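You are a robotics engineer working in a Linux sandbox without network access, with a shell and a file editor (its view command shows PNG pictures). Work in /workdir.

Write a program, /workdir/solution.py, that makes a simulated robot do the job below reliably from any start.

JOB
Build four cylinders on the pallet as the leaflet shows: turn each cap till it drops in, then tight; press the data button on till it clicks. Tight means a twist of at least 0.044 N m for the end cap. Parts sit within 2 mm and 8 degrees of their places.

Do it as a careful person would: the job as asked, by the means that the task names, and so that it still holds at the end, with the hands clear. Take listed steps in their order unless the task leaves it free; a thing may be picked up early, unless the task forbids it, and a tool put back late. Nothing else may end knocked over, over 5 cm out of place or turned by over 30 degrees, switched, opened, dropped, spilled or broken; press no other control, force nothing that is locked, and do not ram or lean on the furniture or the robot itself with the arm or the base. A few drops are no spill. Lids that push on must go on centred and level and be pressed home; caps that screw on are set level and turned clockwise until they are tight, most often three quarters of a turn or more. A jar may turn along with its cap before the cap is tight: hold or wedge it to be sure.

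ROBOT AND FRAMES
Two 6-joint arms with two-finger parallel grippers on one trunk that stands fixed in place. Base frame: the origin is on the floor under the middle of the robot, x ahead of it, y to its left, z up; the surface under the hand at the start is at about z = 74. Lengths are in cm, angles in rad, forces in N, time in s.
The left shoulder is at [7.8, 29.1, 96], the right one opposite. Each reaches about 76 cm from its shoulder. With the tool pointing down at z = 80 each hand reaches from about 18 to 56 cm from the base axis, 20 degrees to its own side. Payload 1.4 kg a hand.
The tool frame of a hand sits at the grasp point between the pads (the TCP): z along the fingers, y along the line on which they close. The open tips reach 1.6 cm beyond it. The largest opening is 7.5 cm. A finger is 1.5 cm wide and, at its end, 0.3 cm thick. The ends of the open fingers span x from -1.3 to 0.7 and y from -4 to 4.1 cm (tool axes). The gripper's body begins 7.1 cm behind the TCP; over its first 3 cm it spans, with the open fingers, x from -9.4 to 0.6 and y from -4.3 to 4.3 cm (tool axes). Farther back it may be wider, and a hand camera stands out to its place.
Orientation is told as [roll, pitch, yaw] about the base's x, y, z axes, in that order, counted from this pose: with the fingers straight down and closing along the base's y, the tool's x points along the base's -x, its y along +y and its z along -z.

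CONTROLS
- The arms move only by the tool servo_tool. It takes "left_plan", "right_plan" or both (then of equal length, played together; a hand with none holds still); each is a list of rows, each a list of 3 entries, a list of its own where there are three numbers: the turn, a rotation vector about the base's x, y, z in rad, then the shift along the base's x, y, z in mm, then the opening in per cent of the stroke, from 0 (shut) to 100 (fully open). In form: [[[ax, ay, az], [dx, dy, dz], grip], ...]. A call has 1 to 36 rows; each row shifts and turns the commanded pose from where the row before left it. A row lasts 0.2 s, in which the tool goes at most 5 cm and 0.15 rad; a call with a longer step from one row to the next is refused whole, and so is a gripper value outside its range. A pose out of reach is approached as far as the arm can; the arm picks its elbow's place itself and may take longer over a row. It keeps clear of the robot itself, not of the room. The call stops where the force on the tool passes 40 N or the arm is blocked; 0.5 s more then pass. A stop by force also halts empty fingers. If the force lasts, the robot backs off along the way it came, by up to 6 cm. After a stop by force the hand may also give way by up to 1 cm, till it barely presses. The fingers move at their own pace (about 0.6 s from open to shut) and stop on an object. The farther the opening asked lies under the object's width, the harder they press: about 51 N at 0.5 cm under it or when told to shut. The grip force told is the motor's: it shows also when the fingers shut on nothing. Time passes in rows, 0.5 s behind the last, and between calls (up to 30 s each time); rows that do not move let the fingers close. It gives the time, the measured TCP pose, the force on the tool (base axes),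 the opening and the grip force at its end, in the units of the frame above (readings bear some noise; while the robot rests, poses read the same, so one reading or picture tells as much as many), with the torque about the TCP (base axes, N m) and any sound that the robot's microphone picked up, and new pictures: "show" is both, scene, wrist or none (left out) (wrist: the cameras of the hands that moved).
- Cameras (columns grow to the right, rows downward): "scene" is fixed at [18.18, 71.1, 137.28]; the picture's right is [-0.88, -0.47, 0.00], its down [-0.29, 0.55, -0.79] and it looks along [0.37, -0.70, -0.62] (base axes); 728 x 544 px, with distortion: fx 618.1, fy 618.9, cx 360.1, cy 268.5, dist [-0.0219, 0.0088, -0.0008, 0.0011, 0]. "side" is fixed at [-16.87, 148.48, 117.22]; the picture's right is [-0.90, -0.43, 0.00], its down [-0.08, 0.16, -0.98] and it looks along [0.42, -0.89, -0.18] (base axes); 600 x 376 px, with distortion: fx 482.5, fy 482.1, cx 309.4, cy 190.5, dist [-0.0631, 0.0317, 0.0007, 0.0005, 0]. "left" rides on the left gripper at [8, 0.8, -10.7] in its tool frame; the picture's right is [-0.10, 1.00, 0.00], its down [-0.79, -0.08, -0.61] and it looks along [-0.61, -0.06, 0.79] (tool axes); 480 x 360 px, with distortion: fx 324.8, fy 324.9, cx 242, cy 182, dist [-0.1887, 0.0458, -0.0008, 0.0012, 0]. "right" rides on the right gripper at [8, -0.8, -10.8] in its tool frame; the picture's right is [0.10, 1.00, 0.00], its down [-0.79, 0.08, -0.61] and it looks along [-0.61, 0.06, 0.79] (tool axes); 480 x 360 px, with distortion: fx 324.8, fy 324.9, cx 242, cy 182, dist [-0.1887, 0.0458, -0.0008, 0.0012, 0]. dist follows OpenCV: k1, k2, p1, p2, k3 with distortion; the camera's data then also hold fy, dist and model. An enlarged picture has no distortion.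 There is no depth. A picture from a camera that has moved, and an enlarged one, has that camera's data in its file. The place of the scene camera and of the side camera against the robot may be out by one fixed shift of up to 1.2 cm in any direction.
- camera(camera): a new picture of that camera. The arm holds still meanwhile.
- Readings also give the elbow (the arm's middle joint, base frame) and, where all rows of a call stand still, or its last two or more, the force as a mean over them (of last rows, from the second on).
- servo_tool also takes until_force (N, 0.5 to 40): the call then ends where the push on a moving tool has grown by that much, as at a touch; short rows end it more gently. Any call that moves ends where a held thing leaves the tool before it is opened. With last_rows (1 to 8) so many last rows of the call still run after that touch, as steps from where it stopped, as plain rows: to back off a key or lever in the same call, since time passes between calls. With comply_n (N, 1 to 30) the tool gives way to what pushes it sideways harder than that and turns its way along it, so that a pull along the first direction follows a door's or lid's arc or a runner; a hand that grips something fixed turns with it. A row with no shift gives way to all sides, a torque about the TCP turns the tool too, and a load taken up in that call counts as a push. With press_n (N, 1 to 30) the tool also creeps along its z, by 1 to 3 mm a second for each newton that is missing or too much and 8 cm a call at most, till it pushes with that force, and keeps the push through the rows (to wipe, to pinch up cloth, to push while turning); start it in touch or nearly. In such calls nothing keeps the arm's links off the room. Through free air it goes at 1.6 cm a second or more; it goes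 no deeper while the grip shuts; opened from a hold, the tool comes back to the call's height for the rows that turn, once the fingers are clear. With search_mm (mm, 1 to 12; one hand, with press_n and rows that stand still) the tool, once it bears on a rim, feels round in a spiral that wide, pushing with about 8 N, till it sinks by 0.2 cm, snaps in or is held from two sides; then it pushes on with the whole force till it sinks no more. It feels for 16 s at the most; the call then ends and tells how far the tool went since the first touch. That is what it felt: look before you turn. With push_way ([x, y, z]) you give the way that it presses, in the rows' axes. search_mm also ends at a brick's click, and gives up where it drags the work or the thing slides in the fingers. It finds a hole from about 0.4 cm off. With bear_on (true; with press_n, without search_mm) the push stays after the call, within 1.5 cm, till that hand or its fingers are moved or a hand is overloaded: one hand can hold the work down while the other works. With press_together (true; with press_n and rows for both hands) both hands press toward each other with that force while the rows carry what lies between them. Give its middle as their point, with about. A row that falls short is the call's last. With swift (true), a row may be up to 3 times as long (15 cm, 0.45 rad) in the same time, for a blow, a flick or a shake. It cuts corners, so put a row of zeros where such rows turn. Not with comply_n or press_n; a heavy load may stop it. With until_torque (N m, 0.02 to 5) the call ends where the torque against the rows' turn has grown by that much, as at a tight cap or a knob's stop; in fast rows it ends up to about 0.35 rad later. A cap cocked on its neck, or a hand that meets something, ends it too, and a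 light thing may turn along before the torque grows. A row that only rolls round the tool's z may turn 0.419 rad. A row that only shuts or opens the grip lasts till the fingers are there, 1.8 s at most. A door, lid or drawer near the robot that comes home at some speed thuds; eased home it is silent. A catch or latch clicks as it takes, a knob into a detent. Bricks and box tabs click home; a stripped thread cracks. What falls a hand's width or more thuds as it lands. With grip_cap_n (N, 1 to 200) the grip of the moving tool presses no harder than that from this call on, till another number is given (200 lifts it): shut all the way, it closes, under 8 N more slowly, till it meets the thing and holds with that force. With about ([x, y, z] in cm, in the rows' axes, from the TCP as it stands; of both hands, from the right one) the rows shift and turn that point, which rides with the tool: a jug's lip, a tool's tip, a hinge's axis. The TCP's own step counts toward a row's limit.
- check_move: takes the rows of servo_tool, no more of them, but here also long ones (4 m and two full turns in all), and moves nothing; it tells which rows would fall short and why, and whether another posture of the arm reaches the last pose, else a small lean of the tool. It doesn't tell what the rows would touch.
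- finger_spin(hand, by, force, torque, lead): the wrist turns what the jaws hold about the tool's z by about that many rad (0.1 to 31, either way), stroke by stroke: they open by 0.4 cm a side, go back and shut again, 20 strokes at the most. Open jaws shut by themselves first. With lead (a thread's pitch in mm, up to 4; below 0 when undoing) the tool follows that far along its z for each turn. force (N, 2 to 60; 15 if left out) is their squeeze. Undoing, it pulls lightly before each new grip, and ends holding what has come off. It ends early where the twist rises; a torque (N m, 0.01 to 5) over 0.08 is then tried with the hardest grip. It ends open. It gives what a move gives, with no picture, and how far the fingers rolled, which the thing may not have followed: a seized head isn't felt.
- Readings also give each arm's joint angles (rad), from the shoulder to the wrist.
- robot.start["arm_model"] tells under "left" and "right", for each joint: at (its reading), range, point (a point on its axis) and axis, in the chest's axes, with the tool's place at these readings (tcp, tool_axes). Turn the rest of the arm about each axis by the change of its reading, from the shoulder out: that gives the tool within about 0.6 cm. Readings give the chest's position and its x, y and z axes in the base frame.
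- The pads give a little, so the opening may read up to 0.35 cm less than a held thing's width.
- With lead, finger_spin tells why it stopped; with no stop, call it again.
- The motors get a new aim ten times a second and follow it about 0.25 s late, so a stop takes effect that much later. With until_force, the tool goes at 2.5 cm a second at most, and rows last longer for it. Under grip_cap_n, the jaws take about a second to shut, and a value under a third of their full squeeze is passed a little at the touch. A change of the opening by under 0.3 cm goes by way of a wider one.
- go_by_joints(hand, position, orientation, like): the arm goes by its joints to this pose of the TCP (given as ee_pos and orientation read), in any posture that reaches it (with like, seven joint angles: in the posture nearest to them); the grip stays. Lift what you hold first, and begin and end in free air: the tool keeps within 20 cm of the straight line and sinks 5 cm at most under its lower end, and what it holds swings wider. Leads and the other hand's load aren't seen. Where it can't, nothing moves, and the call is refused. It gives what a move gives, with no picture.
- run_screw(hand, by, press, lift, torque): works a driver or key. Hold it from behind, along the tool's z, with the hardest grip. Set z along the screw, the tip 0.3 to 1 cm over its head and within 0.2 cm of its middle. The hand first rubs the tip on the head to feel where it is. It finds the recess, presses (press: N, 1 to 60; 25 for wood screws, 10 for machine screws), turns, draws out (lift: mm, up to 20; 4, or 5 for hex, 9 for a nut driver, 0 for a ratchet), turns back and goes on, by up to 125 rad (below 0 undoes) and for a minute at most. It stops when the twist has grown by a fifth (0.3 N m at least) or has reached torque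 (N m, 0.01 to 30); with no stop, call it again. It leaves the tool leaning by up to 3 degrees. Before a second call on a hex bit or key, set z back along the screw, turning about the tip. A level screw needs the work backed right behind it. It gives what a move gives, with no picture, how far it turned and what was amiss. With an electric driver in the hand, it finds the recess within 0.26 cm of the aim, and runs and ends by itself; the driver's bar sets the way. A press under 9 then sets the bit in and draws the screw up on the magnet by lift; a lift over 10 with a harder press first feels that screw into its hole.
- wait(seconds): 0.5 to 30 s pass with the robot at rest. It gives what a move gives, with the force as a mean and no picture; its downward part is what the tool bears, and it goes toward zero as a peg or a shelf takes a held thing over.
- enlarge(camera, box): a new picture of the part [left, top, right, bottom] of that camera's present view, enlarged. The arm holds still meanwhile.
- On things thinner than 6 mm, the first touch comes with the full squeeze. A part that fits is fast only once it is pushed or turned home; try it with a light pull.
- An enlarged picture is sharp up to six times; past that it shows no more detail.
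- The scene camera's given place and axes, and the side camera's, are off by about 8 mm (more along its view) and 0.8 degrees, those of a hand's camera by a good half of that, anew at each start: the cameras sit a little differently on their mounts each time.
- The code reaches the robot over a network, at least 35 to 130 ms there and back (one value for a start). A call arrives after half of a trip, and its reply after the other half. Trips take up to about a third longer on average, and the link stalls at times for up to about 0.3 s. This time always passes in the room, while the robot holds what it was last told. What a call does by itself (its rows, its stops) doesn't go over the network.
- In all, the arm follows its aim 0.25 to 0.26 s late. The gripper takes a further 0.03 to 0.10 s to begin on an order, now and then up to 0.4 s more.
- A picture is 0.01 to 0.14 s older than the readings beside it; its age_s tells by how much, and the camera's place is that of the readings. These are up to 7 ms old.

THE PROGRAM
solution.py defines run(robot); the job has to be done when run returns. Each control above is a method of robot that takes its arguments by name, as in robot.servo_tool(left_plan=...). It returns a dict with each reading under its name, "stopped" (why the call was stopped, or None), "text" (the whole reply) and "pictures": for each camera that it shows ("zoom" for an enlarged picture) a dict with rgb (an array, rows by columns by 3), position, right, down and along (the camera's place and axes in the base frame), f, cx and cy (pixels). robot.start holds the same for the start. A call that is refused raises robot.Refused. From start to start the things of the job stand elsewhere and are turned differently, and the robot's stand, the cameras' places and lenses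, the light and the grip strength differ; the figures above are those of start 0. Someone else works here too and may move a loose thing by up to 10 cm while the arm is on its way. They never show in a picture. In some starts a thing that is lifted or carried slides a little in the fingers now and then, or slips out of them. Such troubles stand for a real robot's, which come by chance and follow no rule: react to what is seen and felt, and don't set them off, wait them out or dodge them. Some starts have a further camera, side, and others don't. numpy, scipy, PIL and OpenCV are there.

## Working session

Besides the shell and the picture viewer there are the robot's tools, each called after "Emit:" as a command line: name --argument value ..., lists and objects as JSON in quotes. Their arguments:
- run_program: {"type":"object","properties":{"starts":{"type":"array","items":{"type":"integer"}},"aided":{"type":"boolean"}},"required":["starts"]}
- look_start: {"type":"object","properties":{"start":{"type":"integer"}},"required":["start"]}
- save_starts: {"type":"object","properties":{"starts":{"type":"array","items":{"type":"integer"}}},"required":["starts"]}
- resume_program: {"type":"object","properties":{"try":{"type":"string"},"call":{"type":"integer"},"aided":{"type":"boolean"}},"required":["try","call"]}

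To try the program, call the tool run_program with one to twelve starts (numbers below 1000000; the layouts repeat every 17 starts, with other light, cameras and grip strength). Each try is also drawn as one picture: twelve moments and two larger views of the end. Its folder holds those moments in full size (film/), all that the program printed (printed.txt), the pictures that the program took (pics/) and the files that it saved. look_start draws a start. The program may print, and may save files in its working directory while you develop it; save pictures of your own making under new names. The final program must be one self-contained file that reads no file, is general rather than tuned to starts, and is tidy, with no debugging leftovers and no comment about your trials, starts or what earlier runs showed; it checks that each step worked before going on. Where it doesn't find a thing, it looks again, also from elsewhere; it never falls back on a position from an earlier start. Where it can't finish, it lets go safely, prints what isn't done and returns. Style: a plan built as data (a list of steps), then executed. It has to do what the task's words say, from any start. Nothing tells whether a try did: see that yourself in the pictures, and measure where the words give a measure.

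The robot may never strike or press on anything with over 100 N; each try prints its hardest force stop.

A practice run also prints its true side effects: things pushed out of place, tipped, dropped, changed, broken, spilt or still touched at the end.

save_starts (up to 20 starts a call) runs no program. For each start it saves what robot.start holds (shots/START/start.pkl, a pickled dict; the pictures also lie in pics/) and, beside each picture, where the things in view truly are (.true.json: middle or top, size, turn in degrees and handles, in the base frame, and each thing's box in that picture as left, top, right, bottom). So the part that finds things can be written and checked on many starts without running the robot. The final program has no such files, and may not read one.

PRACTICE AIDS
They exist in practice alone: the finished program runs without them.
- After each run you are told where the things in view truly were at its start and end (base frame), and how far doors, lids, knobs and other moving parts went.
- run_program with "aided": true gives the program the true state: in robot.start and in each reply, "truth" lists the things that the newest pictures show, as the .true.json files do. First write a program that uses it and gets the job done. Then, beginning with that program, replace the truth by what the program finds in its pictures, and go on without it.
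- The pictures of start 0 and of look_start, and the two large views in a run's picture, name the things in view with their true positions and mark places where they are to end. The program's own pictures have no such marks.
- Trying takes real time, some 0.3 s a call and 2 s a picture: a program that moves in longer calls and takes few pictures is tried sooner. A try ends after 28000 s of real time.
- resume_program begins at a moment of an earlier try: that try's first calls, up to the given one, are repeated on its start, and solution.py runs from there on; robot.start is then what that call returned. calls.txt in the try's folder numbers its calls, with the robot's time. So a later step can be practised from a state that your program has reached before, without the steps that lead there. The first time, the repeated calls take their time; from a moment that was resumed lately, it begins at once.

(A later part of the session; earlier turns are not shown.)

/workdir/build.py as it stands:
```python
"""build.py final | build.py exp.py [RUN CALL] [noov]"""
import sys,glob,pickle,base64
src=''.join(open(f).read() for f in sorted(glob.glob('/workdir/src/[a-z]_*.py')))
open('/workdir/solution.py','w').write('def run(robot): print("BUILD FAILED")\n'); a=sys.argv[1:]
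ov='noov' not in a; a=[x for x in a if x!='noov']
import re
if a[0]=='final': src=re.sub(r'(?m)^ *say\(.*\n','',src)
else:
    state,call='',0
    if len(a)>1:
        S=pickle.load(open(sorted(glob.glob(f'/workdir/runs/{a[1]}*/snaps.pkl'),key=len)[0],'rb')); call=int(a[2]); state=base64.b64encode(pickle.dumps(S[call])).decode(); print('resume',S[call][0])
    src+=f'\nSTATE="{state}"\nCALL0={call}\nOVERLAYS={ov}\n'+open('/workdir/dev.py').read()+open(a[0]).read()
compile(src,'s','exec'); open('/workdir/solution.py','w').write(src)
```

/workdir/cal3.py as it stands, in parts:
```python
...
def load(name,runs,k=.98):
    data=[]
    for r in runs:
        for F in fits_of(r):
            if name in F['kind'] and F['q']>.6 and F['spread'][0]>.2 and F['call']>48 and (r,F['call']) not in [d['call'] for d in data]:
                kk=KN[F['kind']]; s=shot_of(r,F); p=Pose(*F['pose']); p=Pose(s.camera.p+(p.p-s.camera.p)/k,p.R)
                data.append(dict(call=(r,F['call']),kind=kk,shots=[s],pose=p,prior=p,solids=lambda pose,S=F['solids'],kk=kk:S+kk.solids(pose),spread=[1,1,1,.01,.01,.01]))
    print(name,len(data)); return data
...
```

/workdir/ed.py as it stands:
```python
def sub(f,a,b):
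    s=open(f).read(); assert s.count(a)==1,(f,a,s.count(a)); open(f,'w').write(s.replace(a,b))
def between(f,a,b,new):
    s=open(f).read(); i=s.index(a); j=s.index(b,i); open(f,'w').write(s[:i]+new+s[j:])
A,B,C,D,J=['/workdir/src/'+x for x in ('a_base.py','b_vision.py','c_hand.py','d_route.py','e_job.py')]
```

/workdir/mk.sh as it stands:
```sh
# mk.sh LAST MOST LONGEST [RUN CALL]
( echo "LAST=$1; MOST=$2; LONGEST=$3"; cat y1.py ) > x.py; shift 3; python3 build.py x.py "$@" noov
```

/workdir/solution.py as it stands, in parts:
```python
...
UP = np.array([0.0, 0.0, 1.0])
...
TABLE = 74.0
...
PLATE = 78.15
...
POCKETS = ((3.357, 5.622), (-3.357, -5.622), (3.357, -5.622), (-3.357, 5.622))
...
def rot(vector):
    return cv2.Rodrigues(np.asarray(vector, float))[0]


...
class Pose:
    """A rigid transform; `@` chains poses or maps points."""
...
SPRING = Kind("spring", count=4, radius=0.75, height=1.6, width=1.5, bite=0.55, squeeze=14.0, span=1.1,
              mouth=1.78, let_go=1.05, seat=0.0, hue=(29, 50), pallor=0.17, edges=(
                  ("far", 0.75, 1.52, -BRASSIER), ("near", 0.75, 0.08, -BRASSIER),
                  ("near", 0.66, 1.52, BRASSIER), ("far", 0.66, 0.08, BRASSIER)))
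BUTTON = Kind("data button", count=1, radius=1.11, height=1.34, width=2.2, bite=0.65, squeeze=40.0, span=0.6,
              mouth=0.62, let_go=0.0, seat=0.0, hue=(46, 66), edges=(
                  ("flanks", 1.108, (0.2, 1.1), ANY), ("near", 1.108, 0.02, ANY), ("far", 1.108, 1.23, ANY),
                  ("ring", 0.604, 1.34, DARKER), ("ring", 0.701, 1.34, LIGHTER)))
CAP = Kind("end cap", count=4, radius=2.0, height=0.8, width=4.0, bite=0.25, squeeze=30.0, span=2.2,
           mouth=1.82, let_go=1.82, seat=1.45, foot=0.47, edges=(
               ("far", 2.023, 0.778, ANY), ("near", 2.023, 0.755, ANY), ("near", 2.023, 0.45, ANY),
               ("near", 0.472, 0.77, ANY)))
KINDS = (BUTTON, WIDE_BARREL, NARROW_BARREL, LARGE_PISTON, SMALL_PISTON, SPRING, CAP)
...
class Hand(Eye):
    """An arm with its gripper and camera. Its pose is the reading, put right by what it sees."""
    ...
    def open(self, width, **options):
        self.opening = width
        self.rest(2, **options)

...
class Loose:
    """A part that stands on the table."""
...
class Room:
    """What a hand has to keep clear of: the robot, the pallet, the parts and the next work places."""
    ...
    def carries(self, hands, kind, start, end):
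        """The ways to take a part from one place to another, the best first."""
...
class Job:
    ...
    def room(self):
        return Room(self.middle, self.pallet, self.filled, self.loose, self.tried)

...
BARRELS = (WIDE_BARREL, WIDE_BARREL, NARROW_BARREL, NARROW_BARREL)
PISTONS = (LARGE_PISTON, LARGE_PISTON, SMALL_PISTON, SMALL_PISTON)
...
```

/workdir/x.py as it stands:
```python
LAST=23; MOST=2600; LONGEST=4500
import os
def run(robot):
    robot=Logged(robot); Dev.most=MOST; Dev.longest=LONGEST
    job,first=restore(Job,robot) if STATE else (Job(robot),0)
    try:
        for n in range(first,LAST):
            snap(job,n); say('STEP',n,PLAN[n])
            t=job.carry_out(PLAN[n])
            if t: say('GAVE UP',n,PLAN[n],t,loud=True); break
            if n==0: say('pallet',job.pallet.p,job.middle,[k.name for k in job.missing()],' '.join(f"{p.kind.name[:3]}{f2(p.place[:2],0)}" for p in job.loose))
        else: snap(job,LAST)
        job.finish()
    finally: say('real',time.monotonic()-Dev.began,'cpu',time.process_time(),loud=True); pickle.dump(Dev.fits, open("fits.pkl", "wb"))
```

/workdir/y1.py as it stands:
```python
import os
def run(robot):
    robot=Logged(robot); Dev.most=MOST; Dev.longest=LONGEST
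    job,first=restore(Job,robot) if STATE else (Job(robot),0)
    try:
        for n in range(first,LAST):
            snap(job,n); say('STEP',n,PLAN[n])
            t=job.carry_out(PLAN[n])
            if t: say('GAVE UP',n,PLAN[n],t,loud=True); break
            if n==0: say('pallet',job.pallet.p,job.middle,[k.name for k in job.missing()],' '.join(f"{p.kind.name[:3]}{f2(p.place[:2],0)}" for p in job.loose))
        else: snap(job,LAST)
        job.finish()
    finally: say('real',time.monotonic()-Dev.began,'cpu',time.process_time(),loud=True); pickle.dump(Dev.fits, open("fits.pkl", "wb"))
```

```bash
cd /workdir && cp solution.py solution_048_final.py && cat > t21.py <<'EOF'
from offline import *; import time
NAMES={k.name:k for k in KINDS}; NAMES['coil spring']=SPRING
for n in range(17):
    S=pickle.load(open(f'shots/{n}/start.pkl','rb'))
    class R: start=S
    H=[Hand(R,'left'),Hand(R,'right')]; T={}
    for g in glob.glob(f'shots/{n}/pics/*.true.json'):
        d=json.load(open(g)); d=d['things'] if isinstance(d,dict) else d
        for t in d: T[tuple(t['centre'])]=t
    T=list(T.values()); p=[t for t in T if 'pallet' in t['name']][0]; pal=Pose([*p['centre'][:2],PLATE],rot(UP*np.radians(p['yaw'])))
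    L=[Loose(CAP,np.r_[t['centre'][:2],TABLE]) for t in T if t['name']=='end cap']
    filled=[[BARRELS[i],PISTONS[i],SPRING] for i in range(4)]+[[BUTTON]]
    for bite in (0.25,0.45):
        CAP.bite=bite; room=Room(pal.p[1],pal,filled,L,[]); out=[]
        for i in range(4):
            end=pal@np.r_[POCKETS[i],CAP.seat]
            w=room.carries(H,CAP,end,end); out.append(f"{w[0].hand.name[0]}{w[0].lean:.2f}/{w[0].cost:.1f}" if w else 'NONE')
        for l in L:
            w=room.carries(H,CAP,l.place,l.place); out.append(f"[{w[0].cost:.1f}]" if w else '[NONE]')
        print(n,bite,' '.join(out))
EOF
time python3 t21.py
```

```text
0 0.25 l0.20/1.0 l0.80/5.3 l0.70/3.9 l0.40/1.2 [1.4] [0.9] [0.5]
0 0.45 l0.20/1.0 l0.80/5.3 l0.70/3.8 l0.40/1.2 [1.5] [1.0] [0.5]
1 0.25 r0.20/0.9 l0.20/0.9 l0.20/0.8 r0.20/0.9 [2.9] [0.4] [1.5]
1 0.45 r0.20/0.9 l0.20/0.9 l0.20/0.8 r0.20/0.9 [3.1] [0.4] [1.5]
2 0.25 r0.40/1.2 r0.80/5.3 r0.60/2.2 r0.70/3.7 [0.4] [2.0] [1.6]
2 0.45 r0.40/1.2 r0.80/5.3 r0.60/2.2 r0.70/3.7 [0.4] [2.1] [1.6]
3 0.25 r0.20/0.8 l0.20/1.0 l0.20/0.9 r0.20/0.9 [1.0] [0.7] [0.4]
3 0.45 r0.20/0.8 l0.20/1.0 l0.20/0.9 r0.20/0.9 [1.0] [0.7] [0.4]
4 0.25 l0.20/0.9 l0.70/4.2 l0.60/2.8 l0.40/1.2 [4.9] [0.7] [0.4]
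4 0.45 l0.20/0.9 l0.70/4.2 l0.60/2.8 l0.40/1.2 [5.4] [0.7] [0.4]
5 0.25 r0.20/0.9 r0.20/0.8 r0.20/0.9 r0.20/0.9 [0.4] [1.3] [0.8]
5 0.45 r0.20/0.9 r0.20/0.8 r0.20/0.9 r0.20/0.9 [0.4] [1.3] [0.8]
6 0.25 r0.20/0.9 l0.20/0.9 l0.20/0.9 r0.20/0.9 [0.8] [1.7] [1.2]
6 0.45 r0.20/0.9 l0.20/0.9 l0.20/0.9 r0.20/0.9 [0.8] [1.8] [1.2]
7 0.25 l0.20/0.9 l0.20/0.9 l0.20/0.8 l0.20/0.9 [0.4] [0.6] [1.0]
7 0.45 l0.20/0.9 l0.20/0.9 l0.20/0.8 l0.20/0.9 [0.4] [0.6] [1.0]
8 0.25 r0.20/0.8 l0.20/0.9 l0.20/0.9 r0.20/0.9 [0.5] [0.7] [0.6]
8 0.45 r0.20/0.8 l0.20/0.9 l0.20/0.9 r0.20/0.9 [0.5] [0.7] [0.6]
9 0.25 l0.20/0.9 r0.20/0.8 r0.20/0.9 l0.20/0.8 [4.1] [0.4] [0.7]
9 0.45 l0.20/0.9 r0.20/0.8 r0.20/0.9 l0.20/0.8 [4.4] [0.4] [0.7]
10 0.25 r0.20/0.8 l0.20/0.9 l0.20/0.8 r0.20/0.9 [2.9] [0.7] [1.0]
10 0.45 r0.20/0.8 l0.20/0.9 l0.20/0.8 r0.20/0.9 [3.1] [0.7] [1.0]
11 0.25 l0.20/0.9 l0.20/0.9 l0.20/0.9 l0.30/1.0 [0.4] [0.4] [2.9]
11 0.45 l0.20/0.9 l0.20/0.9 l0.20/0.9 l0.30/1.0 [0.4] [0.4] [2.9]
12 0.25 r0.20/0.9 l0.60/2.2 l0.30/1.1 r0.50/1.5 [0.8] [0.5] [0.4]
12 0.45 r0.20/0.9 l0.60/2.2 l0.30/1.1 r0.50/1.5 [0.8] [0.5] [0.4]
13 0.25 l0.80/4.1 l0.20/0.9 l0.30/1.0 l0.70/3.0 [0.5] [1.6] [1.0]
13 0.45 l0.80/4.1 l0.20/0.9 l0.30/1.0 l0.70/3.0 [0.5] [1.6] [1.0]
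14 0.25 l0.20/0.9 l0.20/1.0 l0.20/0.9 l0.30/1.1 [0.5] [0.9] [1.0]
14 0.45 l0.20/0.9 l0.20/1.0 l0.20/0.9 l0.30/1.1 [0.5] [0.9] [1.0]
15 0.25 l0.30/1.1 l0.20/0.8 l0.20/0.9 l0.20/0.9 [0.4] [0.7] [0.9]
15 0.45 l0.30/1.1 l0.20/0.8 l0.20/0.9 l0.20/0.9 [0.4] [0.8] [0.9]
16 0.25 r0.20/0.9 r0.50/2.0 r0.30/1.0 r0.30/1.0 [2.1] [3.7] [11.9]
16 0.45 r0.20/0.9 r0.50/1.9 r0.30/1.0 r0.30/1.0 [2.1] [4.1] [12.1]
real	0m52.749s
user	0m50.728s
sys	0m0.249s
```

```bash
cd /workdir && python3 - <<'EOF'
exec(open('ed.py').read())
sub(A,"width=4.0, bite=0.25, squeeze=30.0, span=2.2","width=4.0, bite=0.45, squeeze=30.0, span=2.2")
EOF
sh mk.sh 23 2600 4500 && tail -3 solution.py && cp -r src src_049
```

```text
        else: snap(job,LAST)
        job.finish()
    finally: say('real',time.monotonic()-Dev.began,'cpu',time.process_time(),loud=True); pickle.dump(Dev.fits, open("fits.pkl", "wb"))
```

Emit:
run_program --starts '[100,101,102,103,104,106,107,108,111,115,116,118]' --aided true

```text
start 100: the program ran to its end; ended at 1295 s after 1210 calls; force stops 0; side effects: none; picture: runs/049_start100/film.png
truly, at the start (base frame, cm): workpiece pallet middle [40.3, 4.1, 76.4], turned -88.0 degrees; wide-bore barrel middle [48.8, 17.6, 75.2], turned 95.0 degrees; large piston middle [38.8, 16.5, 75.1], turned 76.0 degrees; coil spring middle [25.3, -7.9, 74.8], turned 11.0 degrees; narrow-bore barrel middle [33.8, 25.8, 75.2], turned 60.0 degrees; small piston middle [21.3, 21.1, 75.1], turned -11.0 degrees; coil spring middle [21.7, -8.7, 74.8], turned -3.0 degrees; wide-bore barrel middle [26.0, 11.9, 75.2], turned 117.0 degrees; large piston middle [41.0, 33.9, 75.1], turned 158.0 degrees; coil spring middle [46.4, -17.9, 74.8], turned 170.0 degrees;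 narrow-bore barrel middle [30.5, 34.3, 75.2], turned -83.0 degrees; small piston middle [18.3, 29.7, 75.1], turned -129.0 degrees; coil spring middle [31.3, -8.1, 74.8], turned 72.0 degrees; end cap middle [28.8, -14.7, 74.4], turned 64.0 degrees; end cap middle [22.4, 3.0, 74.4], turned 17.0 degrees; end cap middle [51.1, -7.6, 74.4], turned 89.0 degrees
truly, at the end (base frame, cm): workpiece pallet middle [40.3, 4.1, 76.4], turned -88.0 degrees; wide-bore barrel middle [46.0, 1.0, 78.7], turned 58.0 degrees; large piston middle [46.1, 0.9, 78.8], turned 49.0 degrees; coil spring middle [35.0, 0.6, 79.0], turned -12.0 degrees; narrow-bore barrel middle [34.9, 0.6, 78.7], turned 21.0 degrees; small piston middle [35.0, 0.6, 78.8], turned 11.0 degrees; coil spring middle [34.8, 7.2, 79.0], turned -27.0 degrees; wide-bore barrel middle [34.8, 7.3, 78.7], turned 127.0 degrees; large piston middle [34.8, 7.3, 78.8], turned 106.0 degrees; narrow-bore barrel middle [45.9, 7.5, 78.7], turned -127.0 degrees; small piston middle [45.8, 7.5, 78.8], turned -160.0 degrees; coil spring middle [45.8, 7.5, 79.0], turned 94.0 degrees; end cap middle [45.9, 7.5, 80.0], turned 94.0 degrees; end cap middle [34.8, 7.3, 80.0], turned 26.0 degrees; end cap middle [46.0, 1.0, 80.0], turned 56.0 degrees; end cap middle [34.9, 0.6, 80.0], turned -90.0 degrees
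small piston at pocket 4: the small piston is not in the fingers
small piston at pocket 4: the fingers did not get round the small piston
[1210 1295s] real 1638.72 cpu 188.51

start 101: the program ran to its end; ended at 1222 s after 1081 calls; force stops 0; side effects: none; picture: runs/049_start101/film.png
truly, at the start (base frame, cm): workpiece pallet middle [48.8, -7.5, 76.4], turned 180.0 degrees; wide-bore barrel middle [62.8, 28.2, 75.2], turned -100.0 degrees; large piston middle [30.3, -1.2, 75.1], turned 15.0 degrees; coil spring middle [47.7, -19.4, 74.8], turned -164.0 degrees; narrow-bore barrel middle [39.6, 19.7, 75.2], turned 177.0 degrees; small piston middle [62.5, -18.6, 75.1], turned 15.0 degrees; coil spring middle [43.0, 5.3, 74.8], turned 27.0 degrees; wide-bore barrel middle [56.9, 17.4, 75.2], turned -136.0 degrees; large piston middle [33.1, 16.7, 75.1], turned 90.0 degrees; coil spring middle [34.6, -15.4, 74.8], turned -142.0 degrees; narrow-bore barrel middle [53.5, 6.4, 75.2], turned 166.0 degrees; small piston middle [29.2, 20.6, 75.1], turned 157.0 degrees; coil spring middle [38.8, -35.5, 74.8], turned -63.0 degrees; end cap middle [53.9, -37.4, 74.4], turned -125.0 degrees; end cap middle [72.0, -31.4, 74.4], turned 46.0 degrees; end cap middle [58.7, -7.2, 74.4], turned 2.0 degrees
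truly, at the end (base frame, cm): workpiece pallet middle [48.8, -7.5, 76.4], turned -180.0 degrees; wide-bore barrel middle [52.2, -1.9, 78.7], turned -175.0 degrees; large piston middle [45.5, -13.2, 78.8], turned -15.0 degrees; coil spring middle [52.3, -2.0, 79.0], turned -159.0 degrees; narrow-bore barrel middle [52.2, -13.1, 78.7], turned 139.0 degrees; small piston middle [52.2, -13.1, 78.8], turned 21.0 degrees; coil spring middle [52.2, -13.1, 79.0], turned 2.0 degrees; wide-bore barrel middle [45.5, -13.2, 78.7], turned 171.0 degrees; large piston middle [52.3, -2.0, 78.8], turned 44.0 degrees; coil spring middle [45.5, -1.9, 79.0], turned -155.0 degrees; narrow-bore barrel middle [45.5, -1.9, 78.7], turned 106.0 degrees; small piston middle [45.5, -2.0, 78.8], turned 135.0 degrees; coil spring middle [45.6, -13.2, 79.0], turned -63.0 degrees; end cap middle [45.5, -13.2, 80.0], turned -65.0 degrees; end cap middle [52.2, -1.9, 80.0], turned 68.0 degrees; end cap middle [52.2, -13.1, 80.0], turned 8.0 degrees
[1081 1222s] real 1558.28 cpu 176.93

start 102: the program ran to its end; ended at 1472 s after 1253 calls; force stops 0; side effects: none; picture: runs/049_start102/film.png
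truly, at the start (base frame, cm): workpiece pallet middle [55.2, 6.6, 76.4], turned 92.0 degrees; wide-bore barrel middle [32.5, 19.8, 75.2], turned -121.0 degrees; large piston middle [40.6, 29.1, 75.1], turned -40.0 degrees; coil spring middle [52.4, 28.5, 74.8], turned 38.0 degrees; narrow-bore barrel middle [59.0, 36.9, 75.2], turned -32.0 degrees; small piston middle [36.5, -8.8, 75.1], turned -24.0 degrees; coil spring middle [32.4, -12.5, 74.8], turned -18.0 degrees; wide-bore barrel middle [39.6, 13.9, 75.2], turned 171.0 degrees; large piston middle [46.3, 16.5, 75.1], turned 153.0 degrees; coil spring middle [38.1, 2.9, 74.8], turned 24.0 degrees; narrow-bore barrel middle [61.6, 20.9, 75.2], turned 63.0 degrees; small piston middle [27.7, 27.6, 75.1], turned 104.0 degrees; coil spring middle [54.2, -12.4, 74.8], turned -50.0 degrees; end cap middle [60.3, -19.8, 74.4], turned 6.0 degrees; end cap middle [50.4, -4.3, 74.4], turned 40.0 degrees; end cap middle [42.3, -11.1, 74.4], turned -89.0 degrees
truly, at the end (base frame, cm): workpiece pallet middle [55.2, 6.6, 76.4], turned 92.0 degrees; wide-bore barrel middle [49.6, 9.7, 78.7], turned -144.0 degrees; large piston middle [49.6, 9.7, 78.8], turned -70.0 degrees; coil spring middle [49.7, 9.9, 79.0], turned 9.0 degrees; narrow-bore barrel middle [49.9, 3.1, 78.7], turned -78.0 degrees; small piston middle [60.7, 10.2, 78.8], turned -39.0 degrees; coil spring middle [60.7, 10.2, 79.0], turned -29.0 degrees; wide-bore barrel middle [60.9, 3.4, 78.7], turned 164.0 degrees; large piston middle [60.9, 3.5, 78.8], turned 136.0 degrees; coil spring middle [61.1, 3.4, 79.0], turned 31.0 degrees; narrow-bore barrel middle [60.7, 10.1, 78.7], turned 0.0 degrees; small piston middle [49.9, 3.1, 78.8], turned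 118.0 degrees; coil spring middle [49.9, 3.1, 79.0], turned -38.0 degrees; end cap middle [60.9, 3.4, 80.0], turned 51.0 degrees; end cap middle [49.6, 9.7, 80.0], turned -25.0 degrees; end cap middle [49.9, 3.1, 80.0], turned -77.0 degrees
[1253 1472s] real 1903.19 cpu 212.1

start 103: the program ran to its end; ended at 1153 s after 1048 calls; force stops 0; side effects: none; picture: runs/049_start103/film.png
truly, at the start (base frame, cm): workpiece pallet middle [38.8, 2.5, 76.4], turned 180.0 degrees; wide-bore barrel middle [59.3, 31.4, 75.2], turned 114.0 degrees; large piston middle [27.4, 3.2, 75.1], turned -11.0 degrees; coil spring middle [41.3, -16.9, 74.8], turned -116.0 degrees; narrow-bore barrel middle [49.9, -1.1, 75.2], turned -154.0 degrees; small piston middle [31.2, 21.0, 75.1], turned -62.0 degrees; coil spring middle [24.6, 10.5, 74.8], turned -156.0 degrees; wide-bore barrel middle [39.3, 24.8, 75.2], turned 6.0 degrees; large piston middle [35.5, 16.0, 75.1], turned -171.0 degrees; coil spring middle [52.3, -24.5, 74.8], turned -53.0 degrees; narrow-bore barrel middle [31.3, 35.1, 75.2], turned 41.0 degrees; small piston middle [48.7, 14.5, 75.1], turned -66.0 degrees; coil spring middle [24.4, -4.3, 74.8], turned -3.0 degrees; end cap middle [41.7, -29.7, 74.4], turned 56.0 degrees; end cap middle [25.6, -10.3, 74.4], turned 16.0 degrees; end cap middle [27.9, -26.3, 74.4], turned 64.0 degrees
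truly, at the end (base frame, cm): workpiece pallet middle [38.7, 2.5, 76.4], turned 179.0 degrees; wide-bore barrel middle [35.4, -3.0, 78.7], turned 62.0 degrees; large piston middle [35.4, -3.0, 78.8], turned -20.0 degrees; coil spring middle [35.4, -3.0, 79.0], turned -138.0 degrees; narrow-bore barrel middle [42.0, -3.0, 78.7], turned -120.0 degrees; small piston middle [35.5, 8.0, 78.8], turned -92.0 degrees; coil spring middle [42.3, 7.9, 79.0], turned -116.0 degrees; wide-bore barrel middle [42.2, 8.0, 78.7], turned -29.0 degrees; large piston middle [42.2, 8.0, 78.8], turned 173.0 degrees; coil spring middle [42.0, -3.0, 79.0], turned -10.0 degrees; narrow-bore barrel middle [35.5, 8.0, 78.7], turned -17.0 degrees; small piston middle [42.0, -3.0, 78.8], turned -106.0 degrees; coil spring middle [35.5, 7.9, 79.0], turned 33.0 degrees; end cap middle [35.5, 8.0, 80.0], turned 118.0 degrees; end cap middle [42.2, 8.0, 80.0], turned -20.0 degrees; end cap middle [42.0, -3.0, 80.0], turned 17.0 degrees
[1048 1153s] real 1530.35 cpu 184.17

start 104: the program ran to its end; ended at 1479 s after 1177 calls; force stops 0; side effects: none; picture: runs/049_start104/film.png
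truly, at the start (base frame, cm): workpiece pallet middle [58.0, -9.3, 76.4], turned -174.0 degrees; wide-bore barrel middle [41.8, 6.0, 75.2], turned 60.0 degrees; large piston middle [39.9, -16.7, 75.1], turned -110.0 degrees; coil spring middle [52.4, 10.7, 74.8], turned 158.0 degrees; narrow-bore barrel middle [64.7, 23.3, 75.2], turned 112.0 degrees; small piston middle [46.1, -24.4, 75.1], turned 18.0 degrees; coil spring middle [54.4, -32.6, 74.8], turned 121.0 degrees; wide-bore barrel middle [52.1, 18.6, 75.2], turned 149.0 degrees; large piston middle [33.0, -19.5, 75.1], turned 27.0 degrees; coil spring middle [37.3, -32.6, 74.8], turned 11.0 degrees; narrow-bore barrel middle [34.9, 17.3, 75.2], turned 93.0 degrees; small piston middle [53.3, 6.3, 75.1], turned 170.0 degrees; coil spring middle [33.8, -11.3, 74.8], turned -152.0 degrees; end cap middle [44.1, -30.3, 74.4], turned 0.0 degrees; end cap middle [53.6, -38.9, 74.4], turned 6.0 degrees; end cap middle [41.0, -37.9, 74.4], turned -123.0 degrees
truly, at the end (base frame, cm): workpiece pallet middle [58.0, -9.3, 76.4], turned -174.0 degrees; wide-bore barrel middle [55.3, -15.1, 78.7], turned 7.0 degrees; large piston middle [55.3, -15.1, 78.8], turned -140.0 degrees; coil spring middle [60.7, -3.2, 79.0], turned 103.0 degrees; narrow-bore barrel middle [62.0, -14.5, 78.7], turned 43.0 degrees; small piston middle [54.2, -4.1, 78.8], turned 22.0 degrees; coil spring middle [54.1, -4.1, 79.0], turned 162.0 degrees; wide-bore barrel middle [60.7, -3.5, 78.7], turned 79.0 degrees; large piston middle [60.7, -3.4, 78.8], turned 5.0 degrees; narrow-bore barrel middle [54.2, -4.1, 78.7], turned 48.0 degrees; small piston middle [62.0, -14.5, 78.8], turned 124.0 degrees; coil spring middle [62.0, -14.5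, 79.0], turned 176.0 degrees; end cap middle [54.2, -4.1, 80.0], turned -77.0 degrees; end cap middle [62.0, -14.5, 80.0], turned -70.0 degrees; end cap middle [60.7, -3.5, 80.0], turned -151.0 degrees; end cap middle [55.3, -15.1, 80.0], turned -101.0 degrees
[1177 1478s] real 1922.54 cpu 209.22

start 106: the program ran to its end; ended at 1626 s after 1381 calls; force stops 0; side effects: none; picture: runs/049_start106/film.png
truly, at the start (base frame, cm): workpiece pallet middle [53.7, 7.3, 76.4], turned 96.0 degrees; wide-bore barrel middle [46.2, 18.3, 75.2], turned 16.0 degrees; large piston middle [40.5, 17.9, 75.1], turned 114.0 degrees; coil spring middle [40.4, -30.3, 74.8], turned -169.0 degrees; narrow-bore barrel middle [31.2, 6.9, 75.2], turned 90.0 degrees; small piston middle [36.8, 26.8, 75.1], turned -71.0 degrees; coil spring middle [55.9, -17.3, 74.8], turned 38.0 degrees; wide-bore barrel middle [51.3, 25.6, 75.2], turned -87.0 degrees; large piston middle [39.7, -4.1, 75.1], turned -122.0 degrees; coil spring middle [29.8, 20.5, 74.8], turned -135.0 degrees; narrow-bore barrel middle [68.4, 27.1, 75.2], turned -157.0 degrees; small piston middle [59.7, 19.7, 75.1], turned 64.0 degrees; coil spring middle [48.1, -5.0, 74.8], turned -3.0 degrees; end cap middle [33.2, -28.1, 74.4], turned 121.0 degrees; end cap middle [37.4, -19.0, 74.4], turned -149.0 degrees; end cap middle [33.6, -3.5, 74.4], turned -107.0 degrees
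truly, at the end (base frame, cm): workpiece pallet middle [53.7, 7.3, 76.4], turned 96.0 degrees; wide-bore barrel middle [47.8, 9.9, 78.7], turned -26.0 degrees; large piston middle [59.5, 4.6, 78.8], turned 75.0 degrees; coil spring middle [59.4, 4.5, 79.0], turned 151.0 degrees; narrow-bore barrel middle [48.6, 3.4, 78.7], turned 89.0 degrees; small piston middle [48.6, 3.4, 78.8], turned -110.0 degrees; coil spring middle [48.6, 3.5, 79.0], turned 51.0 degrees; wide-bore barrel middle [59.5, 4.6, 78.7], turned -143.0 degrees; large piston middle [47.8, 10.0, 78.8], turned -106.0 degrees; coil spring middle [47.7, 10.1, 79.0], turned -128.0 degrees; narrow-bore barrel middle [58.9, 11.2, 78.7], turned 159.0 degrees; small piston middle [58.9, 11.2, 78.8], turned 41.0 degrees; coil spring middle [59.0, 11.2, 79.0], turned 7.0 degrees; end cap middle [59.5, 4.6, 80.0], turned -8.0 degrees; end cap middle [58.9, 11.2, 80.0], turned 178.0 degrees; end cap middle [47.8, 9.9, 80.0], turned -25.0 degrees
[1381 1626s] real 2107.48 cpu 229.53

start 107: the program ran to its end; ended at 1087 s after 920 calls; force stops 0; side effects: none; picture: runs/049_start107/film.png
truly, at the start (base frame, cm): workpiece pallet middle [38.3, -8.9, 76.4], turned 0.0 degrees; wide-bore barrel middle [39.9, 7.8, 75.2], turned -160.0 degrees; large piston middle [20.5, -17.5, 75.1], turned -20.0 degrees; coil spring middle [46.7, 3.7, 74.8], turned 42.0 degrees; narrow-bore barrel middle [53.6, 9.8, 75.2], turned -147.0 degrees; small piston middle [30.5, 7.6, 75.1], turned -8.0 degrees; coil spring middle [38.9, -41.7, 74.8], turned 119.0 degrees; wide-bore barrel middle [20.7, -11.0, 75.2], turned 87.0 degrees; large piston middle [30.3, 13.0, 75.1], turned -146.0 degrees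; coil spring middle [45.9, -21.5, 74.8], turned -101.0 degrees; narrow-bore barrel middle [50.4, -6.8, 75.2], turned 159.0 degrees; small piston middle [23.5, 10.9, 75.1], turned 93.0 degrees; coil spring middle [30.3, -33.9, 74.8], turned -22.0 degrees; end cap middle [40.8, -27.4, 74.4], turned -167.0 degrees; end cap middle [43.9, -36.0, 74.4], turned 108.0 degrees; end cap middle [51.5, -18.2, 74.4], turned 54.0 degrees
truly, at the end (base frame, cm): workpiece pallet middle [38.3, -8.9, 76.4], turned 0.0 degrees; wide-bore barrel middle [41.7, -3.4, 78.7], turned -174.0 degrees; large piston middle [35.0, -14.5, 78.8], turned -66.0 degrees; coil spring middle [41.7, -3.5, 79.0], turned 0.0 degrees; narrow-bore barrel middle [35.1, -3.4, 78.7], turned 163.0 degrees; small piston middle [41.6, -14.5, 78.8], turned -48.0 degrees; coil spring middle [35.1, -14.4, 79.0], turned 157.0 degrees; wide-bore barrel middle [35.0, -14.5, 78.7], turned 57.0 degrees; large piston middle [41.7, -3.4, 78.8], turned -172.0 degrees; coil spring middle [41.6, -14.5, 79.0], turned -86.0 degrees; narrow-bore barrel middle [41.6, -14.5, 78.7], turned 175.0 degrees; small piston middle [35.1, -3.4, 78.8], turned 53.0 degrees; coil spring middle [35.1, -3.3, 79.0], turned 9.0 degrees; end cap middle [41.6, -14.5, 80.0], turned 178.0 degrees; end cap middle [41.7, -3.4, 80.0], turned -154.0 degrees; end cap middle [35.1, -3.4, 80.0], turned 49.0 degrees
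[920 1087s] real 1442.51 cpu 161.68

start 108: the program ran to its end; ended at 1356 s after 1159 calls; force stops 0; side effects: none; picture: runs/049_start108/film.png
truly, at the start (base frame, cm): workpiece pallet middle [42.9, -1.1, 76.4], turned -177.0 degrees; wide-bore barrel middle [29.9, 6.3, 75.2], turned 125.0 degrees; large piston middle [49.7, 24.1, 75.1], turned 159.0 degrees; coil spring middle [58.4, -2.9, 74.8], turned -20.0 degrees; narrow-bore barrel middle [54.6, -8.4, 75.2], turned -178.0 degrees; small piston middle [60.0, -9.2, 75.1], turned 94.0 degrees; coil spring middle [24.0, -12.7, 74.8], turned -72.0 degrees; wide-bore barrel middle [40.9, 20.5, 75.2], turned -52.0 degrees; large piston middle [59.0, 22.9, 75.1], turned -37.0 degrees; coil spring middle [34.2, -27.7, 74.8], turned 108.0 degrees; narrow-bore barrel middle [46.9, -24.3, 75.2], turned -18.0 degrees; small piston middle [51.2, 19.3, 75.1], turned 86.0 degrees; coil spring middle [50.4, -13.7, 74.8], turned 49.0 degrees; end cap middle [54.6, -23.6, 74.4], turned -80.0 degrees; end cap middle [29.0, -30.1, 74.4], turned 111.0 degrees; end cap middle [63.3, -23.0, 74.4], turned -2.0 degrees
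truly, at the end (base frame, cm): workpiece pallet middle [42.9, -1.2, 76.4], turned -177.0 degrees; wide-bore barrel middle [39.9, -6.9, 78.7], turned 90.0 degrees; large piston middle [39.9, -6.9, 78.8], turned 96.0 degrees; coil spring middle [45.9, 4.6, 79.0], turned -27.0 degrees; narrow-bore barrel middle [39.3, 4.2, 78.7], turned 175.0 degrees; small piston middle [46.5, -6.5, 78.8], turned 88.0 degrees; coil spring middle [39.4, 4.2, 79.0], turned -64.0 degrees; wide-bore barrel middle [46.0, 4.6, 78.7], turned -88.0 degrees; large piston middle [45.9, 4.5, 78.8], turned -83.0 degrees; coil spring middle [46.6, -6.5, 79.0], turned 118.0 degrees; narrow-bore barrel middle [46.5, -6.5, 78.7], turned 4.0 degrees; small piston middle [39.3, 4.3, 78.8], turned 34.0 degrees; coil spring middle [39.7, -6.9, 79.0], turned 62.0 degrees; end cap middle [39.3, 4.2, 80.0], turned -71.0 degrees; end cap middle [46.5, -6.5, 80.0], turned 137.0 degrees; end cap middle [46.0, 4.6, 80.0], turned 30.0 degrees
data button on the pin: the fingers did not get round the data button
end cap at pocket 3: the end cap is not seen on its place
[1159 1356s] real 1728.65 cpu 224.53

start 111: the program ran to its end; ended at 1311 s after 1140 calls; force stops 0; side effects: none; picture: runs/049_start111/film.png
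truly, at the start (base frame, cm): workpiece pallet middle [34.6, 1.5, 76.4], turned 2.0 degrees; wide-bore barrel middle [37.9, 26.3, 75.2], turned 56.0 degrees; large piston middle [28.4, 19.0, 75.1], turned 149.0 degrees; coil spring middle [23.4, -20.6, 74.8], turned -116.0 degrees; narrow-bore barrel middle [35.4, 18.0, 75.2], turned 169.0 degrees; small piston middle [43.8, 10.6, 75.1], turned 83.0 degrees; coil spring middle [49.7, -5.7, 74.8], turned -9.0 degrees; wide-bore barrel middle [55.1, 24.2, 75.2], turned 78.0 degrees; large piston middle [54.8, 7.8, 75.1], turned -77.0 degrees; coil spring middle [40.3, -27.1, 74.8], turned -78.0 degrees; narrow-bore barrel middle [44.4, 19.5, 75.2], turned 81.0 degrees; small piston middle [23.5, 17.3, 75.1], turned 146.0 degrees; coil spring middle [48.0, -25.3, 74.8], turned 140.0 degrees; end cap middle [38.9, -32.9, 74.4], turned 28.0 degrees; end cap middle [28.7, -13.6, 74.4], turned 57.0 degrees; end cap middle [40.9, -17.8, 74.4], turned -72.0 degrees
truly, at the end (base frame, cm): workpiece pallet middle [34.6, 1.5, 76.4], turned 2.0 degrees; wide-bore barrel middle [31.6, -4.2, 78.7], turned 44.0 degrees; large piston middle [37.9, 7.2, 78.8], turned 132.0 degrees; coil spring middle [31.3, 6.9, 79.0], turned -128.0 degrees; narrow-bore barrel middle [38.2, -3.9, 78.7], turned 70.0 degrees; small piston middle [31.3, 6.9, 78.8], turned 76.0 degrees; coil spring middle [38.0, 7.1, 79.0], turned 14.0 degrees; wide-bore barrel middle [37.8, 7.1, 78.7], turned 11.0 degrees; large piston middle [31.6, -4.1, 78.8], turned -127.0 degrees; narrow-bore barrel middle [31.2, 6.9, 78.7], turned -5.0 degrees; small piston middle [38.1, -3.9, 78.8], turned 64.0 degrees; coil spring middle [31.7, -4.2, 79.0], turned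 171.0 degrees; end cap middle [31.6, -4.2, 80.0], turned 62.0 degrees; end cap middle [37.8, 7.1, 80.0], turned 123.0 degrees; end cap middle [38.2, -3.9, 80.0], turned -67.0 degrees; end cap middle [31.2, 6.9, 80.0], turned -114.0 degrees
[1140 1311s] real 1649.89 cpu 179.31

start 115: the program ran to its end; ended at 1457 s after 1206 calls; force stops 0; side effects: none; picture: runs/049_start115/film.png
truly, at the start (base frame, cm): workpiece pallet middle [52.6, 6.5, 76.4], turned -96.0 degrees; wide-bore barrel middle [33.1, 26.9, 75.2], turned -96.0 degrees; large piston middle [39.4, 13.3, 75.1], turned 176.0 degrees; coil spring middle [31.3, 9.8, 74.8], turned -155.0 degrees; narrow-bore barrel middle [64.0, 23.3, 75.2], turned 106.0 degrees; small piston middle [38.9, 19.4, 75.1], turned 98.0 degrees; coil spring middle [38.3, 9.3, 74.8], turned 18.0 degrees; wide-bore barrel middle [50.7, -8.7, 75.2], turned -14.0 degrees; large piston middle [32.0, 18.4, 75.1], turned 116.0 degrees; coil spring middle [59.6, -16.9, 74.8], turned -31.0 degrees; narrow-bore barrel middle [50.1, 29.8, 75.2], turned 0.0 degrees; small piston middle [45.0, 22.4, 75.1], turned -172.0 degrees; coil spring middle [28.1, -20.9, 74.8], turned 0.0 degrees; end cap middle [43.6, -8.7, 74.4], turned -97.0 degrees; end cap middle [64.8, -16.2, 74.4], turned -96.0 degrees; end cap middle [58.6, -8.2, 74.4], turned 43.0 degrees
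truly, at the end (base frame, cm): workpiece pallet middle [52.6, 6.5, 76.4], turned -96.0 degrees; wide-bore barrel middle [47.4, 10.3, 78.7], turned -123.0 degrees; large piston middle [57.8, 2.6, 78.8], turned 159.0 degrees; coil spring middle [58.5, 9.2, 79.0], turned -153.0 degrees; narrow-bore barrel middle [58.5, 9.2, 78.7], turned 81.0 degrees; small piston middle [58.5, 9.2, 78.8], turned 80.0 degrees; coil spring middle [47.5, 10.2, 79.0], turned 21.0 degrees; wide-bore barrel middle [57.7, 2.6, 78.7], turned -3.0 degrees; large piston middle [47.4, 10.3, 78.8], turned 107.0 degrees; coil spring middle [46.8, 3.8, 79.0], turned 2.0 degrees; narrow-bore barrel middle [46.7, 3.8, 78.7], turned -37.0 degrees; small piston middle [46.8, 3.8, 78.8], turned 159.0 degrees; coil spring middle [57.9, 2.5, 79.0], turned 25.0 degrees; end cap middle [47.4, 10.3, 80.0], turned -113.0 degrees; end cap middle [57.7, 2.6, 80.0], turned -118.0 degrees; end cap middle [46.7, 3.8, 80.0], turned -32.0 degrees
[1206 1457s] real 1820.96 cpu 192.64

start 116: the program ran to its end; ended at 1181 s after 989 calls; force stops 0; side effects: none; picture: runs/049_start116/film.png
truly, at the start (base frame, cm): workpiece pallet middle [50.4, 21.9, 76.4], turned 178.0 degrees; wide-bore barrel middle [66.1, 9.3, 75.2], turned 46.0 degrees; large piston middle [60.2, 41.2, 75.1], turned -88.0 degrees; coil spring middle [28.3, -0.7, 74.8], turned -99.0 degrees; narrow-bore barrel middle [39.8, 33.0, 75.2], turned -107.0 degrees; small piston middle [38.6, 42.4, 75.1], turned 140.0 degrees; coil spring middle [28.3, -9.0, 74.8], turned -107.0 degrees; wide-bore barrel middle [63.8, 27.5, 75.2], turned -67.0 degrees; large piston middle [60.0, 18.3, 75.1], turned 173.0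 degrees; coil spring middle [33.5, -19.6, 74.8], turned 166.0 degrees; narrow-bore barrel middle [32.3, 31.8, 75.2], turned -21.0 degrees; small piston middle [47.4, 8.9, 75.1], turned -97.0 degrees; coil spring middle [40.2, 3.0, 74.8], turned 164.0 degrees; end cap middle [34.5, -3.0, 74.4], turned -8.0 degrees; end cap middle [54.6, 7.3, 74.4], turned 136.0 degrees; end cap middle [51.3, -4.1, 74.4], turned 19.0 degrees
truly, at the end (base frame, cm): workpiece pallet middle [50.4, 21.9, 76.4], turned 178.0 degrees; wide-bore barrel middle [54.0, 27.3, 78.7], turned 36.0 degrees; large piston middle [47.0, 16.4, 78.8], turned -131.0 degrees; coil spring middle [47.2, 16.4, 79.0], turned -75.0 degrees; narrow-bore barrel middle [53.6, 16.3, 78.7], turned -138.0 degrees; small piston middle [47.3, 27.5, 78.8], turned 161.0 degrees; coil spring middle [47.3, 27.6, 79.0], turned -78.0 degrees; wide-bore barrel middle [47.0, 16.5, 78.7], turned -78.0 degrees; large piston middle [54.0, 27.3, 78.8], turned 174.0 degrees; coil spring middle [53.6, 16.2, 79.0], turned 152.0 degrees; narrow-bore barrel middle [47.3, 27.5, 78.7], turned -32.0 degrees; small piston middle [53.6, 16.3, 78.8], turned -94.0 degrees; coil spring middle [54.1, 27.3, 79.0], turned -168.0 degrees; end cap middle [54.0, 27.3, 80.0], turned 31.0 degrees; end cap middle [47.0, 16.5, 80.0], turned 166.0 degrees; end cap middle [47.3, 27.5, 80.0], turned -20.0 degrees
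[989 1181s] real 1532.73 cpu 178.98

start 118: the program ran to its end; ended at 1300 s after 1058 calls; force stops 0; side effects: none; picture: runs/049_start118/film.png
truly, at the start (base frame, cm): workpiece pallet middle [48.8, -7.5, 76.4], turned 180.0 degrees; wide-bore barrel middle [62.8, 28.2, 75.2], turned -100.0 degrees; large piston middle [30.3, -1.2, 75.1], turned 15.0 degrees; coil spring middle [47.7, -19.4, 74.8], turned -164.0 degrees; narrow-bore barrel middle [39.6, 19.7, 75.2], turned 177.0 degrees; small piston middle [62.5, -18.6, 75.1], turned 15.0 degrees; coil spring middle [43.0, 5.3, 74.8], turned 27.0 degrees; wide-bore barrel middle [56.9, 17.4, 75.2], turned -136.0 degrees; large piston middle [33.1, 16.7, 75.1], turned 90.0 degrees; coil spring middle [34.6, -15.4, 74.8], turned -142.0 degrees; narrow-bore barrel middle [53.5, 6.4, 75.2], turned 166.0 degrees; small piston middle [29.2, 20.6, 75.1], turned 157.0 degrees; coil spring middle [38.8, -35.5, 74.8], turned -63.0 degrees; end cap middle [53.9, -37.4, 74.4], turned -125.0 degrees; end cap middle [72.0, -31.4, 74.4], turned 46.0 degrees; end cap middle [58.7, -7.2, 74.4], turned 2.0 degrees
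truly, at the end (base frame, cm): workpiece pallet middle [48.2, -7.7, 76.4], turned 180.0 degrees; wide-bore barrel middle [51.6, -2.1, 78.7], turned 170.0 degrees; large piston middle [44.9, -13.2, 78.8], turned -19.0 degrees; coil spring middle [51.6, -2.4, 79.0], turned -172.0 degrees; narrow-bore barrel middle [51.5, -13.2, 78.7], turned 114.0 degrees; small piston middle [51.5, -13.2, 78.8], turned -1.0 degrees; coil spring middle [51.5, -13.2, 79.0], turned -34.0 degrees; wide-bore barrel middle [44.9, -13.2, 78.7], turned 168.0 degrees; large piston middle [51.6, -2.2, 78.8], turned 35.0 degrees; coil spring middle [44.9, -2.1, 79.0], turned -142.0 degrees; narrow-bore barrel middle [45.0, -2.1, 78.7], turned 121.0 degrees; small piston middle [45.0, -2.1, 78.8], turned 146.0 degrees; coil spring middle [44.7, -13.1, 79.0], turned -50.0 degrees; end cap middle [44.9, -13.2, 80.0], turned 51.0 degrees; end cap middle [51.6, -2.1, 80.0], turned 53.0 degrees; end cap middle [51.5, -13.2, 80.0], turned -119.0 degrees
[1058 1300s] real 1616.12 cpu 186.4
```

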